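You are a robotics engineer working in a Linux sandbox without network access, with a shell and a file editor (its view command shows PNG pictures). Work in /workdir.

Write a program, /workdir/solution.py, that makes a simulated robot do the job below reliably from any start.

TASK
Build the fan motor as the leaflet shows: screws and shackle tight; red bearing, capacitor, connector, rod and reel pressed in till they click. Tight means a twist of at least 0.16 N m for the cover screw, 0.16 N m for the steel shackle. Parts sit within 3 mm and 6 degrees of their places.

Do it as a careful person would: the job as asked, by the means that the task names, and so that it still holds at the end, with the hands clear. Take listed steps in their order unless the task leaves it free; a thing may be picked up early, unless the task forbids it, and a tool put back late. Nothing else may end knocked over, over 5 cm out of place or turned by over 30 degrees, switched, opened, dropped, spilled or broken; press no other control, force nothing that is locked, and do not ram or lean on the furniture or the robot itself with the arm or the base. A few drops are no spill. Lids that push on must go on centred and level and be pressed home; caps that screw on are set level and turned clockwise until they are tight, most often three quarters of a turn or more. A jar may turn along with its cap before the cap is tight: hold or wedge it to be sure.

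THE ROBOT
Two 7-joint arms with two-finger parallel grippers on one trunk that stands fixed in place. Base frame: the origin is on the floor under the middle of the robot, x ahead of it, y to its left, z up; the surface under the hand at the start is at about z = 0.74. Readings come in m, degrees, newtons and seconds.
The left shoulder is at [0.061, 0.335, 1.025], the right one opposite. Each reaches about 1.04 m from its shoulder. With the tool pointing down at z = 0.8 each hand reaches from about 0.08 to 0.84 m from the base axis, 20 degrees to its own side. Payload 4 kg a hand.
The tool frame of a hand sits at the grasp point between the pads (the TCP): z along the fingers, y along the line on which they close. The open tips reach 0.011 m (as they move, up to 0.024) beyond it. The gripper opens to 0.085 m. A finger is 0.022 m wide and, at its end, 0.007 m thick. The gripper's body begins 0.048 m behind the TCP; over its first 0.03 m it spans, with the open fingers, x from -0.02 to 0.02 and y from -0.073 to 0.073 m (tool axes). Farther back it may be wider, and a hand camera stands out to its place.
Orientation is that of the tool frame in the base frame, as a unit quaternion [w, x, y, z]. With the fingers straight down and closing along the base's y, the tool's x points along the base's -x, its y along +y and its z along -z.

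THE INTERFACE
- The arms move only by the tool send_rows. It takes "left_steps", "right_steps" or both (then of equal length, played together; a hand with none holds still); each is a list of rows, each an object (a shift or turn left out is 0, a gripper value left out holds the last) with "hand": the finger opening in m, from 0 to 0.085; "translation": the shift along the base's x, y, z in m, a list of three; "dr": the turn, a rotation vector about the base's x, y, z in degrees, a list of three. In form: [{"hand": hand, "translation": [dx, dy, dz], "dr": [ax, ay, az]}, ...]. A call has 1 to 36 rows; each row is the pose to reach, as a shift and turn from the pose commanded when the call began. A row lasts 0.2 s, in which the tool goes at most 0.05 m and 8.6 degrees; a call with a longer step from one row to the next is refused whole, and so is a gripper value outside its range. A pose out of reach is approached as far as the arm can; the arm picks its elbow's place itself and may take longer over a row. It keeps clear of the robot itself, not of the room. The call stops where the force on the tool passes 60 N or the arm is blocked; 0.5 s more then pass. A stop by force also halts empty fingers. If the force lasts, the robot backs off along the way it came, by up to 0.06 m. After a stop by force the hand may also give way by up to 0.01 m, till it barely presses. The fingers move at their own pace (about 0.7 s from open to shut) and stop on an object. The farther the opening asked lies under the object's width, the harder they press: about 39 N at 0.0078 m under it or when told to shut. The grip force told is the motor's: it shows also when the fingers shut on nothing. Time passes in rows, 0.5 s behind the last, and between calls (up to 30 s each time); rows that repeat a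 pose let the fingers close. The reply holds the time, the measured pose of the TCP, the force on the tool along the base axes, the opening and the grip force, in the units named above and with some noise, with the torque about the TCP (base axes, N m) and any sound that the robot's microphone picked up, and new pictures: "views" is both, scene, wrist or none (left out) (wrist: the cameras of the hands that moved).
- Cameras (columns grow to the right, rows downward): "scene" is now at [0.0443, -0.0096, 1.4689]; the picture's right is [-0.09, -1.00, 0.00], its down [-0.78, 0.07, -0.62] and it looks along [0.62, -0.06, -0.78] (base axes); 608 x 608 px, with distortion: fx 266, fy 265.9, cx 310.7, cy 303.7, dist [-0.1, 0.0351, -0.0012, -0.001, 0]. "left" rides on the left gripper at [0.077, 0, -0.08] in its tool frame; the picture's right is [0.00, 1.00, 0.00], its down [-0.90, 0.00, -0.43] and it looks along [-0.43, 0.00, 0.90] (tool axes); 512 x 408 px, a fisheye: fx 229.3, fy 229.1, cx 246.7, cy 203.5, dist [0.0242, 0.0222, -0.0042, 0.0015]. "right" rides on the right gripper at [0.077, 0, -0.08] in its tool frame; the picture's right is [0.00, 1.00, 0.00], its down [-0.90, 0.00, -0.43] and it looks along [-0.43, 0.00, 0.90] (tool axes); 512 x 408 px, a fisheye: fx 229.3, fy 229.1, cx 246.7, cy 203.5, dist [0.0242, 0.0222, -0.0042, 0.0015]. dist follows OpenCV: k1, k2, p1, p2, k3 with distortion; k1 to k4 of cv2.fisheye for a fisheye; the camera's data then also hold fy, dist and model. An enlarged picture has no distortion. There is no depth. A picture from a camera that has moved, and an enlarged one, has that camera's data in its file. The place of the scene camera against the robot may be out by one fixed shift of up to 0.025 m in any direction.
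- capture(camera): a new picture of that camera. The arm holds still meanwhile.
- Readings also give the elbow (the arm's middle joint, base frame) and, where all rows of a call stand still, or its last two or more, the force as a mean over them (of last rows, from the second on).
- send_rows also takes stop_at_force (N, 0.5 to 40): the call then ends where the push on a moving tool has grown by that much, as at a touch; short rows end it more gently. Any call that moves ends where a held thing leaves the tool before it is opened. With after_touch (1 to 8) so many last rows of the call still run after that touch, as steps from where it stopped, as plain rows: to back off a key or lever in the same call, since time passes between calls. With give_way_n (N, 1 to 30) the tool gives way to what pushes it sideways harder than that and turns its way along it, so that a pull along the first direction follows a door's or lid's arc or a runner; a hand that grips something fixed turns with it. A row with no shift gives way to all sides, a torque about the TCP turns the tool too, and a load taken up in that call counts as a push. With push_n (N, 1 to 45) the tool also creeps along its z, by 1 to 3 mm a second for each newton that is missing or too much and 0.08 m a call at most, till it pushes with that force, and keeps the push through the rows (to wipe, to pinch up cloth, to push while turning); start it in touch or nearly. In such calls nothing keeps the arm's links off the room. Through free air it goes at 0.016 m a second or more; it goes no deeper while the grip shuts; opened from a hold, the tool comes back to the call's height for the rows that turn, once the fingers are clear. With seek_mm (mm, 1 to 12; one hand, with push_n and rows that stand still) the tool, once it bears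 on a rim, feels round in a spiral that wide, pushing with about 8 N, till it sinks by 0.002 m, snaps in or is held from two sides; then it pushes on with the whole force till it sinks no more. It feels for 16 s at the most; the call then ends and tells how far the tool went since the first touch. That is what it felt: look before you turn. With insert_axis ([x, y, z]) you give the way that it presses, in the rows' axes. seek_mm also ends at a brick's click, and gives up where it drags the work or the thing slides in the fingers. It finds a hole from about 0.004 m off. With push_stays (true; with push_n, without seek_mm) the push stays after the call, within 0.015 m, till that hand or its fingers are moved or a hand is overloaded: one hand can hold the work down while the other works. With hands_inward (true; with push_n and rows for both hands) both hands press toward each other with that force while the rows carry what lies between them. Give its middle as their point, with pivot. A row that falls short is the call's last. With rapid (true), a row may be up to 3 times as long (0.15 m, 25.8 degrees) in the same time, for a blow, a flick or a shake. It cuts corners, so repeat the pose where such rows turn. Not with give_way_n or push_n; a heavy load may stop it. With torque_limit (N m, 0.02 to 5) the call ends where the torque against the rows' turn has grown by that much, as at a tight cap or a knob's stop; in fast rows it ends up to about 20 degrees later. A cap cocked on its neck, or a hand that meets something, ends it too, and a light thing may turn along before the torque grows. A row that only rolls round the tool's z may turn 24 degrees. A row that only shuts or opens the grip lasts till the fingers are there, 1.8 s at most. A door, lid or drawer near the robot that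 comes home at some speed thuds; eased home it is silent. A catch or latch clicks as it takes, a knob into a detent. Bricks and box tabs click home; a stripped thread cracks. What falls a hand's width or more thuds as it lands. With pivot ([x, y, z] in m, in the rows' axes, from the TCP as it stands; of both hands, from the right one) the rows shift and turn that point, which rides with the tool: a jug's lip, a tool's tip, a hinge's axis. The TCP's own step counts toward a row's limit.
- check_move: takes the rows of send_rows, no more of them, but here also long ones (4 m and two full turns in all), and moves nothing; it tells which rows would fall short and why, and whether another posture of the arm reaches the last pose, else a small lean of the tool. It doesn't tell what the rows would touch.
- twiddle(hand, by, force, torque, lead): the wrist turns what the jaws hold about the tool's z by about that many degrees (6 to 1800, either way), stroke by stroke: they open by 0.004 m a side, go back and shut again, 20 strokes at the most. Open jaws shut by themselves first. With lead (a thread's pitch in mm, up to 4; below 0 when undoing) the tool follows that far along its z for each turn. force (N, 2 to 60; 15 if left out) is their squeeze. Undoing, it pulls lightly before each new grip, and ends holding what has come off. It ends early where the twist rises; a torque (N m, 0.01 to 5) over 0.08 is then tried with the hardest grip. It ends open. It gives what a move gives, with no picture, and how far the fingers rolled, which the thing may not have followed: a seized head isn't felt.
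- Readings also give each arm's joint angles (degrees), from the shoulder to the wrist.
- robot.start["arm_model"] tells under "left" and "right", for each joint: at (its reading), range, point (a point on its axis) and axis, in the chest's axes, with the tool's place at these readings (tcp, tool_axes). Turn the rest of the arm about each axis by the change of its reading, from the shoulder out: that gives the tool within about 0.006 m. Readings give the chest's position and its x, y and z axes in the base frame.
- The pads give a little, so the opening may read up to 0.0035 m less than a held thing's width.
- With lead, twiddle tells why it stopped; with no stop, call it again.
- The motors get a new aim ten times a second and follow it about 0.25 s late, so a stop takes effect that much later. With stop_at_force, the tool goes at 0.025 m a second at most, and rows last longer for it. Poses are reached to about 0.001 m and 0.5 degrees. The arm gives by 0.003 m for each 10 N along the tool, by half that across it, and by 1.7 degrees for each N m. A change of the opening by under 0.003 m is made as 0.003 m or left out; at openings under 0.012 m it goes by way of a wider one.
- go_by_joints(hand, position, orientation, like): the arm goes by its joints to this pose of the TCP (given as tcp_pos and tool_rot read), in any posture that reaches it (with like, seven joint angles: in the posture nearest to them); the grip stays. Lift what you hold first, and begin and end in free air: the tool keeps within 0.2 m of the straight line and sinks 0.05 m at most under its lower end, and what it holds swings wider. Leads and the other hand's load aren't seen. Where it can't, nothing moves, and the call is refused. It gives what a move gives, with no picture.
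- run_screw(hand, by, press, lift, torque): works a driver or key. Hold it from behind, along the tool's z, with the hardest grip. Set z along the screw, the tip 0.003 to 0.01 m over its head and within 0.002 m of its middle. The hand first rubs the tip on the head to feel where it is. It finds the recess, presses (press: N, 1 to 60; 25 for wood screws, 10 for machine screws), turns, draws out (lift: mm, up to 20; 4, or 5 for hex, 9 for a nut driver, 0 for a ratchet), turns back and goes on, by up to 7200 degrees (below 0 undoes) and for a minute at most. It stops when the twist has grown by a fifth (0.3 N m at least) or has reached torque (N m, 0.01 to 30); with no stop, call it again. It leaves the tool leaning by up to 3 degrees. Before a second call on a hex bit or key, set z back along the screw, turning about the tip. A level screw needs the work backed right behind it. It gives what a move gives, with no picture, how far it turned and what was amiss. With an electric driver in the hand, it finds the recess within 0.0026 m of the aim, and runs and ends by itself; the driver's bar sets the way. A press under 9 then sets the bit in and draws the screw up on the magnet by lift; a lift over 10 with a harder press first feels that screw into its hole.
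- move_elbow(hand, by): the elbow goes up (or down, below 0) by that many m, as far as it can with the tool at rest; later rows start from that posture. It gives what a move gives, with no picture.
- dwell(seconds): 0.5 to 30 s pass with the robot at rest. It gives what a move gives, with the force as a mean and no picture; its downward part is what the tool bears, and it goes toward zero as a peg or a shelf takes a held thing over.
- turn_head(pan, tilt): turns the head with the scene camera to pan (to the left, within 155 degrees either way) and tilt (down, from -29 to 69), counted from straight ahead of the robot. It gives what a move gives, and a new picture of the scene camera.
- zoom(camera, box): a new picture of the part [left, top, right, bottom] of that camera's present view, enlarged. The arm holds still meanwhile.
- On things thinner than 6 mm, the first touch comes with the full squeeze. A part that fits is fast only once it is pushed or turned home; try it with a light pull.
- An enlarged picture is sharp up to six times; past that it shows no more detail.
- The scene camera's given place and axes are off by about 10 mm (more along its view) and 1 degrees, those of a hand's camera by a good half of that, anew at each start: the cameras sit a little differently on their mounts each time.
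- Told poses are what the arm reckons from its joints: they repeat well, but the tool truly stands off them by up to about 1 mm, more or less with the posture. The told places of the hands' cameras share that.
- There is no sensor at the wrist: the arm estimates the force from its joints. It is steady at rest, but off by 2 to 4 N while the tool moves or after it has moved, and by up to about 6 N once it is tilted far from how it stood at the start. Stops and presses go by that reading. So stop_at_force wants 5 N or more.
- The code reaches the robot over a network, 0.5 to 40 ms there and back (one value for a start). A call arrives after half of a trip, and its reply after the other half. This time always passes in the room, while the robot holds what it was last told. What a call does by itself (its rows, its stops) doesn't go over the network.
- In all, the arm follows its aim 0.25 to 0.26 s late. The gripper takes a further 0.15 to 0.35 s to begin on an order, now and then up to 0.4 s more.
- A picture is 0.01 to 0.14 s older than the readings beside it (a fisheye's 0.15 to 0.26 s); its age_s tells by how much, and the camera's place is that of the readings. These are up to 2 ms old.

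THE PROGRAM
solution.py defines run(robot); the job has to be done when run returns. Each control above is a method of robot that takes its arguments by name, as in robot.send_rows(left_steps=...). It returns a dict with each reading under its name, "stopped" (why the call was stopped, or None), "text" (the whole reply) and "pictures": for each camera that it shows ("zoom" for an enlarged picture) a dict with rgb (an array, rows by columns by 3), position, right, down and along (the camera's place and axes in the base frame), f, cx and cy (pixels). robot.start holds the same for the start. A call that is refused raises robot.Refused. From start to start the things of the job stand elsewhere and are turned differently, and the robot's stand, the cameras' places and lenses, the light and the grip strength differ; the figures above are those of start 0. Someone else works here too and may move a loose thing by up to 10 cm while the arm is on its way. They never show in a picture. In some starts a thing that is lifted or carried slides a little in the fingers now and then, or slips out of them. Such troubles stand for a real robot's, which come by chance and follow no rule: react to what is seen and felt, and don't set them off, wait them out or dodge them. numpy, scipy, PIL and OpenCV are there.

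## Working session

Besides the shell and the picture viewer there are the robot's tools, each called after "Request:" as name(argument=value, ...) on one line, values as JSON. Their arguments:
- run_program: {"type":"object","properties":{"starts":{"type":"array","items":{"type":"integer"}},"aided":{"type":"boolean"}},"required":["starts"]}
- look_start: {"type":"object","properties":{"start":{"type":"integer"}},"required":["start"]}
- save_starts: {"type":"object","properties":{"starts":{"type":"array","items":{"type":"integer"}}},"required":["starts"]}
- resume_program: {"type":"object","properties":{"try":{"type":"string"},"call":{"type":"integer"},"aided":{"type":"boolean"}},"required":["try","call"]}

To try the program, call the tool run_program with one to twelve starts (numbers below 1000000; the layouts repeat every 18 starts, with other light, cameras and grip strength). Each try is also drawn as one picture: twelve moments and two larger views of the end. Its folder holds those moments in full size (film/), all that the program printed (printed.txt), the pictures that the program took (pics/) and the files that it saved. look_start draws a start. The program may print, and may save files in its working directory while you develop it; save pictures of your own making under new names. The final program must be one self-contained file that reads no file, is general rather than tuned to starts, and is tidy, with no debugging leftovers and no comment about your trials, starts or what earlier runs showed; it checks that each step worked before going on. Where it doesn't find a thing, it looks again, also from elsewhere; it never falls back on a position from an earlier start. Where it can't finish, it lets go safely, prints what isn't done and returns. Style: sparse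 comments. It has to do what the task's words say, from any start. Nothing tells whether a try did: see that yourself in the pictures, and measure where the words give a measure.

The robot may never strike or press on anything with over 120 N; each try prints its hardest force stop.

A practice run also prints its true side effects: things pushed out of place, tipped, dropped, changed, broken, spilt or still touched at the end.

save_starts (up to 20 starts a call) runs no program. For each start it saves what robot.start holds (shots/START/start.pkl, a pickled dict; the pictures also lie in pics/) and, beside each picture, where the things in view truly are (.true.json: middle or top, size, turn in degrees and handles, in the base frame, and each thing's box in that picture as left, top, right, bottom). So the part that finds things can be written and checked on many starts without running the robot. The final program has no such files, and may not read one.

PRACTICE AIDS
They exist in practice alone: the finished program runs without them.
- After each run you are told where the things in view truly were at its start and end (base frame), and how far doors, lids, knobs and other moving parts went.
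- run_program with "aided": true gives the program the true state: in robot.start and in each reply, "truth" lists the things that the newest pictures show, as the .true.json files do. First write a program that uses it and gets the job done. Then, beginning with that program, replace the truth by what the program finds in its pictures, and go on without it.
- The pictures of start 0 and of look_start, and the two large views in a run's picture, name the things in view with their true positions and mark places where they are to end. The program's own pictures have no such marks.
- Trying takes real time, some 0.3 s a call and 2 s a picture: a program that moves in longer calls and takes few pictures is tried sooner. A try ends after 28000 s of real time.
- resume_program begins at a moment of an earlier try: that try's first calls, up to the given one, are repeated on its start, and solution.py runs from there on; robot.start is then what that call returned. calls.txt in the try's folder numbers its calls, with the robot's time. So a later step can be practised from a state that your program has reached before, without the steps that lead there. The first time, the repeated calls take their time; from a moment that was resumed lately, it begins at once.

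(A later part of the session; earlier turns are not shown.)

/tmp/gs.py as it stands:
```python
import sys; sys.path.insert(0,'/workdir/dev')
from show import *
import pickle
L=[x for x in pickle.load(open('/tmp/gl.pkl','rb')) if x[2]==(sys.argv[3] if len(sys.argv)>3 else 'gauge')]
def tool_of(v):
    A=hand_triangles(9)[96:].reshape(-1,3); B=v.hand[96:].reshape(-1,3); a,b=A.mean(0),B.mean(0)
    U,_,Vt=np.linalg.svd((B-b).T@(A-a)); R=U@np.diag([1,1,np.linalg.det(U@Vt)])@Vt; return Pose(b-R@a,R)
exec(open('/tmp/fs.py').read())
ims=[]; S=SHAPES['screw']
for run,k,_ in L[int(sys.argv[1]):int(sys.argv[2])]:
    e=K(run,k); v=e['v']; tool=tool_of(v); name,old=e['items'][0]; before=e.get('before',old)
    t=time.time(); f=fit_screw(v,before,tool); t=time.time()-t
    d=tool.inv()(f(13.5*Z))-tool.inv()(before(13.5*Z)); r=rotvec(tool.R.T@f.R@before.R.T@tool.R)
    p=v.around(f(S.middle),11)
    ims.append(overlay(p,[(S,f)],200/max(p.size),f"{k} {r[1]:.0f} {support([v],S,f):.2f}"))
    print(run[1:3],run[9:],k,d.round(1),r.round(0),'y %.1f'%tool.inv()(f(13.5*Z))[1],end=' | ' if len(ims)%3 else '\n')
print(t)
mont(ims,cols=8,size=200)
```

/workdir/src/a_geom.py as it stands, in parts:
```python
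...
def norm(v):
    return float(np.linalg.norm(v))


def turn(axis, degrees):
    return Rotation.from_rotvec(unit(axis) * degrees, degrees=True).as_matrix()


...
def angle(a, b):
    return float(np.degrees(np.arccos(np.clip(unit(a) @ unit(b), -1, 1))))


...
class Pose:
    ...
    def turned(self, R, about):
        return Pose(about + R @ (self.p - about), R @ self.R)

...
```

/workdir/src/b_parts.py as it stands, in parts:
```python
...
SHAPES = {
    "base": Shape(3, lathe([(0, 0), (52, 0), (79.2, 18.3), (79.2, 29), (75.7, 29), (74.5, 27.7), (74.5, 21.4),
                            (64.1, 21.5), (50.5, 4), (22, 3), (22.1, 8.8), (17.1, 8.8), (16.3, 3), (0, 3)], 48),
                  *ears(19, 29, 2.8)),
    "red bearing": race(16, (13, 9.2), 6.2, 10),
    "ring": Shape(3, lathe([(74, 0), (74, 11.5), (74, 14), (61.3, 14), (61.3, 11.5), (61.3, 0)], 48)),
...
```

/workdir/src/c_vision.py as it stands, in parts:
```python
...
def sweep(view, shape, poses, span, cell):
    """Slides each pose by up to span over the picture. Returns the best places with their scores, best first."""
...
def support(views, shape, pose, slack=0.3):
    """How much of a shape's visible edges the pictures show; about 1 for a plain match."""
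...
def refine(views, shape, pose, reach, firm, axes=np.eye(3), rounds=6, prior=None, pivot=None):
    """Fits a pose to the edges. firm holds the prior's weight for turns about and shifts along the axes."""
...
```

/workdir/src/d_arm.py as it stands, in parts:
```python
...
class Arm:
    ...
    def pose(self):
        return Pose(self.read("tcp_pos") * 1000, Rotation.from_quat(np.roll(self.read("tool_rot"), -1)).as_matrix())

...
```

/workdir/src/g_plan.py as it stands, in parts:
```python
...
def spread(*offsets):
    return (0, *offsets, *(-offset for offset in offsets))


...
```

View /tmp/m.png

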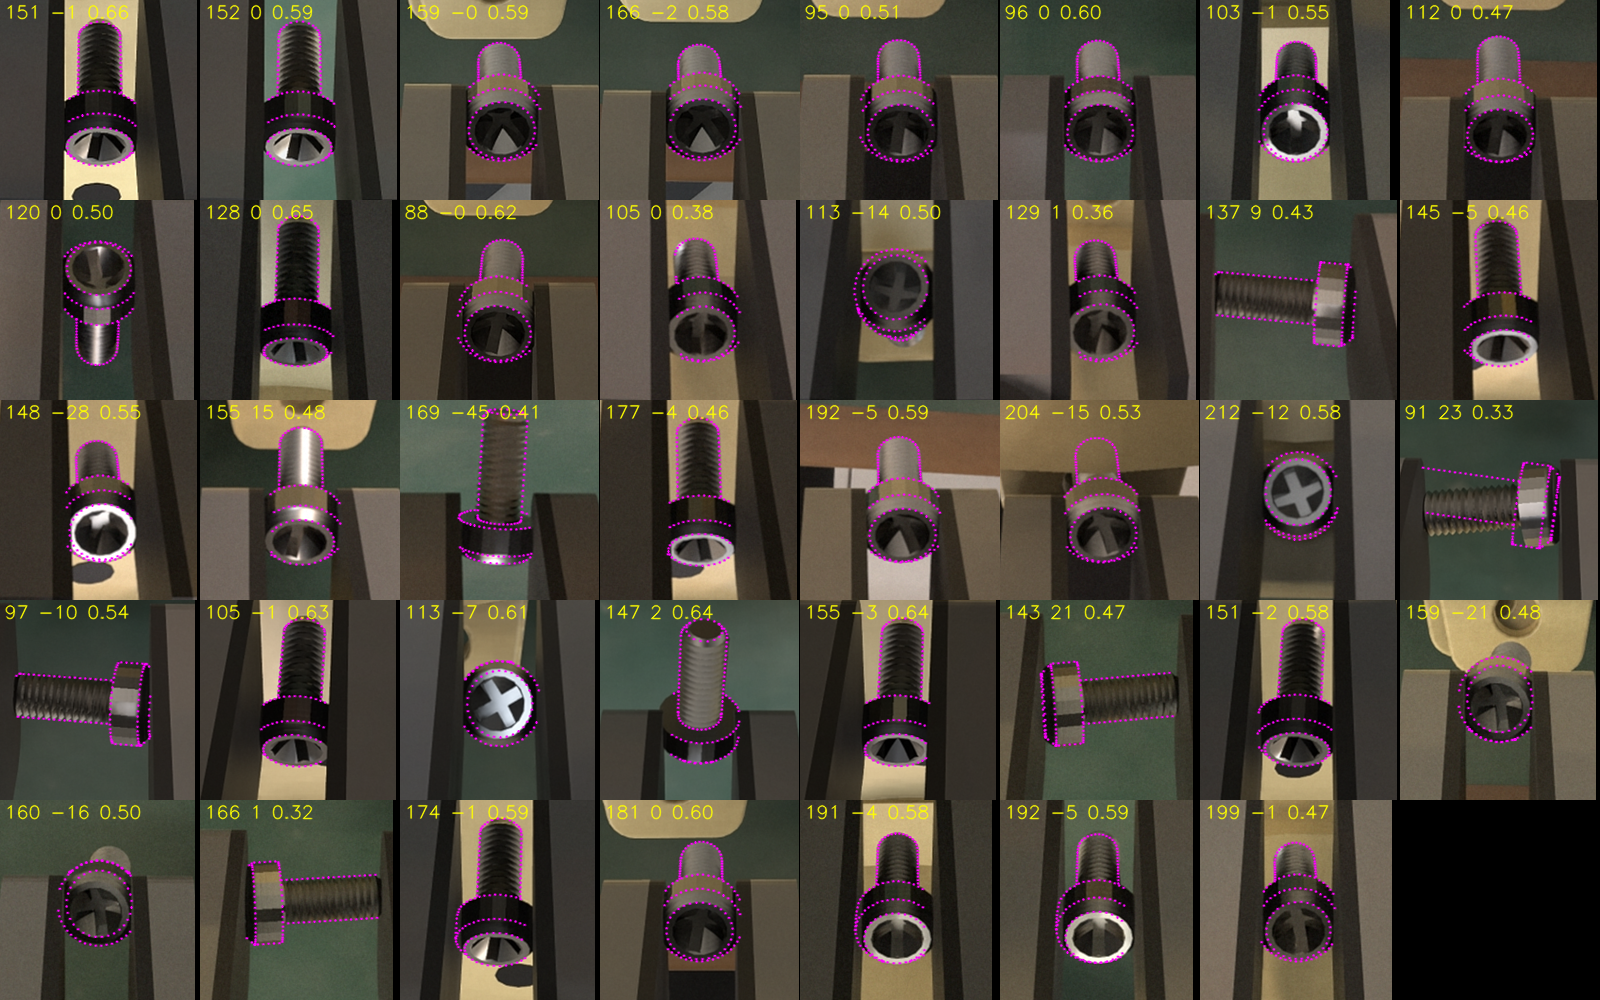

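```bash
cd /workdir; for s in 0 10 8; do echo == $s; grep -h -E " tip |on head|stroke|twist|driven|handover|taken" runs/032_start$s/log.txt | sed 's/\[[^]]*\] t[0-9]* err.*T t/T/; s/  */ /g' | cut -c1-125 | head -$([ $s = 0 ] && echo 38 || echo 22); done
```

```text
== 0
1184s c866 k172 handover [-0. 0.8 -0.7] 0.20
1185s c868 k173 handover [ 0.5 0.2 -0.2] 0.26
1193s c872 k174 taken 29.30 [ 1.9 -1.9 3.2] [-3.4 -1.5 -1.2]
1211s c885 k174 tip [ -3.7 -0.9 179.4] 1.34 0.14
1219s c891 k178 on head [ 1.1 0.6 -0.1] 131.00 [ 0.1 -0.4 4.3]
1232s c898 k178 stroke [-1.4 0.6 -3.7] [-1.7 0.3 2.8] -0.04 -133.60 None T0 y99.0 z778
1244s c901 k178 stroke [-1.4 0.7 -4.1] [-2.4 -0.3 5. ] -0.03 -140.10 None T0 y-173.0 z777
1257s c904 k178 stroke [-1.4 0.6 -4.8] [-1.9 -0.2 5.7] 0.03 -140.60 None T0 y-83.0 z776
1274s c907 k178 stroke [-1.3 0.8 -5.2] [-0.5 -0.6 0.3] 0.04 -124.70 stopped in row 12 (left hand): the torque grew by the amo
1276s c910 k178 twist 0.04 [-0.6 -0.4 0.1] -124.70 [ 482.3 -163.8 969.4]
1280s c914 k178 twist -0.02 [ 0. -0.4 -0.7] -131.50 [ 482.2 -164.3 969.3]
1284s c918 k178 twist 0.02 [ 0.3 -0.3 -0.5] -137.80 [ 482.1 -164.5 969.2]
1288s c922 k178 twist -0.02 [-1.4 -0.8 -0.4] -144.70 [ 482.3 -164.9 969.2]
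1292s c926 k178 twist 0.06 [-0.1 -1.1 -1. ] -151.10 [ 482.3 -165.3 969.3]
1296s c930 k178 twist 0.09 [-0.2 -0.6 -0.3] -157.90 [ 481.8 -165.9 969.3]
1300s c934 k178 twist -0.02 [-0.7 -0.9 -0.7] -164.30 [ 481.5 -166.3 969.3]
1320s c944 k178 driven False 7.85
1322s c947 k178 tip [ -2.7 0.3 179.7] 0.96 0.15
1331s c954 k182 on head [-0.6 0.7 -0.2] 133.40 [ 1. -2. 0.7]
1348s c963 k182 stroke [ 0. 0.8 -1.8] [-1.1 -1.2 4.9] -0.01 -130.30 None T0 y112.0 z775
1360s c966 k182 stroke [ 0.3 0.6 -2.5] [-0.3 -0.4 5.7] -0.12 -129.50 None T0 y-160.0 z775
1373s c969 k182 stroke [ 0.2 0.4 -2.9] [-0.9 -0.6 4.7] -0.12 -129.10 None T0 y-71.0 z774
1386s c972 k182 stroke [ 0.1 0.6 -3.7] [-0.6 0.6 5.4] 0.04 -128.70 None T0 y19.0 z773
1398s c975 k182 stroke [ 0. 0.4 -4. ] [0. 0.4 4.7] 0.21 -127.70 None T0 y119.0 z773
1406s c978 k182 stroke [-0.8 0.6 -4.1] [-0.6 -2.1 -0.8] -0.01 121.60 stopped in row 2 (left hand): the torque grew by the amo
1409s c981 k182 twist -0.01 [-0.6 -2. -1.3] 121.50 [ 478.3 -167. 966.3]
1413s c985 k182 twist 0.06 [-1.6 -2. 0. ] 114.80 [ 478.2 -167. 966.3]
1417s c989 k182 twist 0.06 [-0.7 -0.5 -0.1] 108.20 [ 478. -167. 966.3]
1421s c993 k182 twist 0.20 [-1.1 -0.5 0.6] 101.40 [ 477.8 -166.9 966.1]
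1425s c997 k182 twist 0.09 [-1.1 0. -0.4] 94.40 [ 477.3 -166.6 966.1]
1429s c1001 k182 twist 0.06 [-1.4 -1.5 -1.1] 87.40 [ 477.1 -166.3 966.3]
1433s c1005 k182 twist 0.05 [-1.1 -1. -0.5] 80.60 [ 476.9 -166.4 966.3]
1436s c1008 k182 driven False 4.79
1441s c1012 k182 tip [ -2.1 0.2 179.7] 0.89 0.14
1451s c1019 k186 on head [-0.8 0.3 -2.1] 132.90 [-1.5 0.5 2.9]
1464s c1028 k186 stroke [-0.7 0.3 -2.1] [-0.5 -0.5 1.6] 0.01 106.60 stopped in row 2 (left hand): the torque grew by the amou
1467s c1031 k186 twist 0.02 [-0.2 -1.1 1.7] 106.40 [ 476.4 -167.2 967.4]
1471s c1035 k186 twist -0.08 [-0.7 -1.5 -0.3] 98.70 [ 476.1 -167.1 967.2]
== 10
835s c608 k134 handover [-0.3 -1.5 -1.5] 0.16
836s c610 k135 handover [-0.4 -0.2 -0.1] 0.22
844s c614 k136 taken 29.50 [ 1. -0.2 -1.1] [ 0.3 0.1 -1.8]
856s c624 k136 tip [ 0.1 -0.1 178.9] 0.53 0.14
871s c634 k140 on head [-0.7 0.1 -3.1] 129.70 [-0.3 -0.4 -1. ]
883s c641 k140 stroke [-0.3 0.8 -4.8] [0. 0.1 3. ] -0.13 -104.50 None T0 y0.0 z778
895s c644 k140 stroke [ 0.2 0.4 -5.3] [0.4 0. 6.6] -0.16 -103.90 None T0 y90.0 z777
905s c647 k140 stroke [ 0.2 0.3 -5.7] [-1.8 -0.6 7.1] 0.05 -100.80 None T0 y179.0 z776
916s c650 k140 stroke [ 0.2 0. -6.3] [ 0.4 -0.9 5.5] -0.10 -102.00 None T0 y-91.0 z776
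927s c653 k140 stroke [ 0.1 -0.1 -6.6] [-0.5 0.1 6.8] -0.15 -101.90 None T0 y-1.0 z775
937s c656 k140 stroke [ 0.6 0. -7. ] [ 0.6 -1.8 5.9] -0.13 -101.80 None T0 y89.0 z775
949s c659 k140 stroke [ 0.5 0.3 -7.8] [ 0.6 -1.3 5.2] -0.06 -101.30 None T0 y178.0 z774
958s c662 k140 stroke [ 0.3 2.3 -7.9] [ 0.1 0.7 -0.8] -0.03 46.10 stopped in row 5 (right hand): the torque grew by the amoun
961s c665 k140 twist -0.04 [ 0.2 0.4 -0.8] 45.90 [528.3 -13. 965.5]
965s c669 k140 twist -0.20 [ 0.5 -0.7 -0.5] 39.90 [528.4 -13.5 965.5]
969s c673 k140 twist -0.14 [ 0.4 0.5 -0.6] 33.60 [528.5 -13.6 965.4]
973s c677 k140 twist -0.11 [ 0.9 -0.6 -1.2] 27.30 [528.6 -13.8 965.4]
977s c681 k140 twist -0.12 [-0.5 0.4 -1.5] 21.20 [528.6 -14. 965.6]
980s c685 k140 twist -0.03 [ 1.6 0. -0.3] 14.60 [528.2 -14.5 965.4]
984s c689 k140 twist -0.18 [-0.7 0.3 -2.2] 8.40 [528.3 -14.3 965.4]
988s c692 k140 driven False 5.19
989s c695 k140 tip [ -1.3 0.1 178.9] 0.34 0.14
== 8
```

```bash
cd /workdir; cat > /tmp/fs.py <<'E'
def fit_screw(view, expected, tool):
    shape, head, across = SHAPES["screw"], 13.5 * Z, tool.R[:, 1]
    skew = np.cross(across, expected.R[:, 2])
    turns = [turn(across, a) @ turn(skew, b) for a in range(-36, 37, 3) for b in spread(4, 8, 12)]
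    if norm(skew) < 0.7:
        turns = [turn(tool.R[:, 0], a) @ turn(tool.R[:, 2], b) for a in spread(5, 10, 15) for b in spread(5, 10, 15)]

    def merit(pose):
        change = np.r_[angle(pose.R[:, 2], expected.R[:, 2]), (pose(head) - expected(head)) @ tool.R]
        return support([view], shape, pose) - 0.02 * np.log1p((change / (6, 1, 0.6, 2)) ** 2).sum()

    starts = [expected] + [pose for _, pose in sweep(view, shape, [expected.turned(R, expected(head)) for R in turns], 3.5, 0.2)[:12]]
    return max((refine([view], shape, pose, 0.7, (0.002, 0.002, 0.002, 0.01, 0.01, 0.5), tool.R, 5, pivot=head) for pose in starts), key=merit)
E
OMP_NUM_THREADS=1 python3 /tmp/gs.py 34 66 | tail -4
```

```text
32 8 143 [-0.1  1.1  0. ] [-3. -1. -3.] y -4.5 | 32 8 151 [ 0.9  0.5 -0.4] [-6. -2.  6.] y 0.3 | 32 8 159 [0.2 0.1 0. ] [-4.  2. -3.] y 0.5
32 8 160 [ 0. -0.  0.] [-4.  2. -2.] y 0.4 | 32 8 166 [ 0.1 -0.1  0. ] [-1.  1. -0.] y -5.4 | 32 8 174 [ 1.1 -0.1 -0.4] [ 1. -1.  2.] y 0.9
32 8 181 [-0.1  0.1 -0.1] [-1.  0.  0.] y -0.3 | 32 8 191 [ 0.4 -0.1 -0. ] [ 1. -4.  0.] y 0.8 | 32 8 192 [-0.  0. -0.] [ 1. -5.  0.] y 1.0
32 8 199 [0.6 0.1 0. ] [ 1. -1. -1.] y -0.0 | 0.20904326438903809
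```

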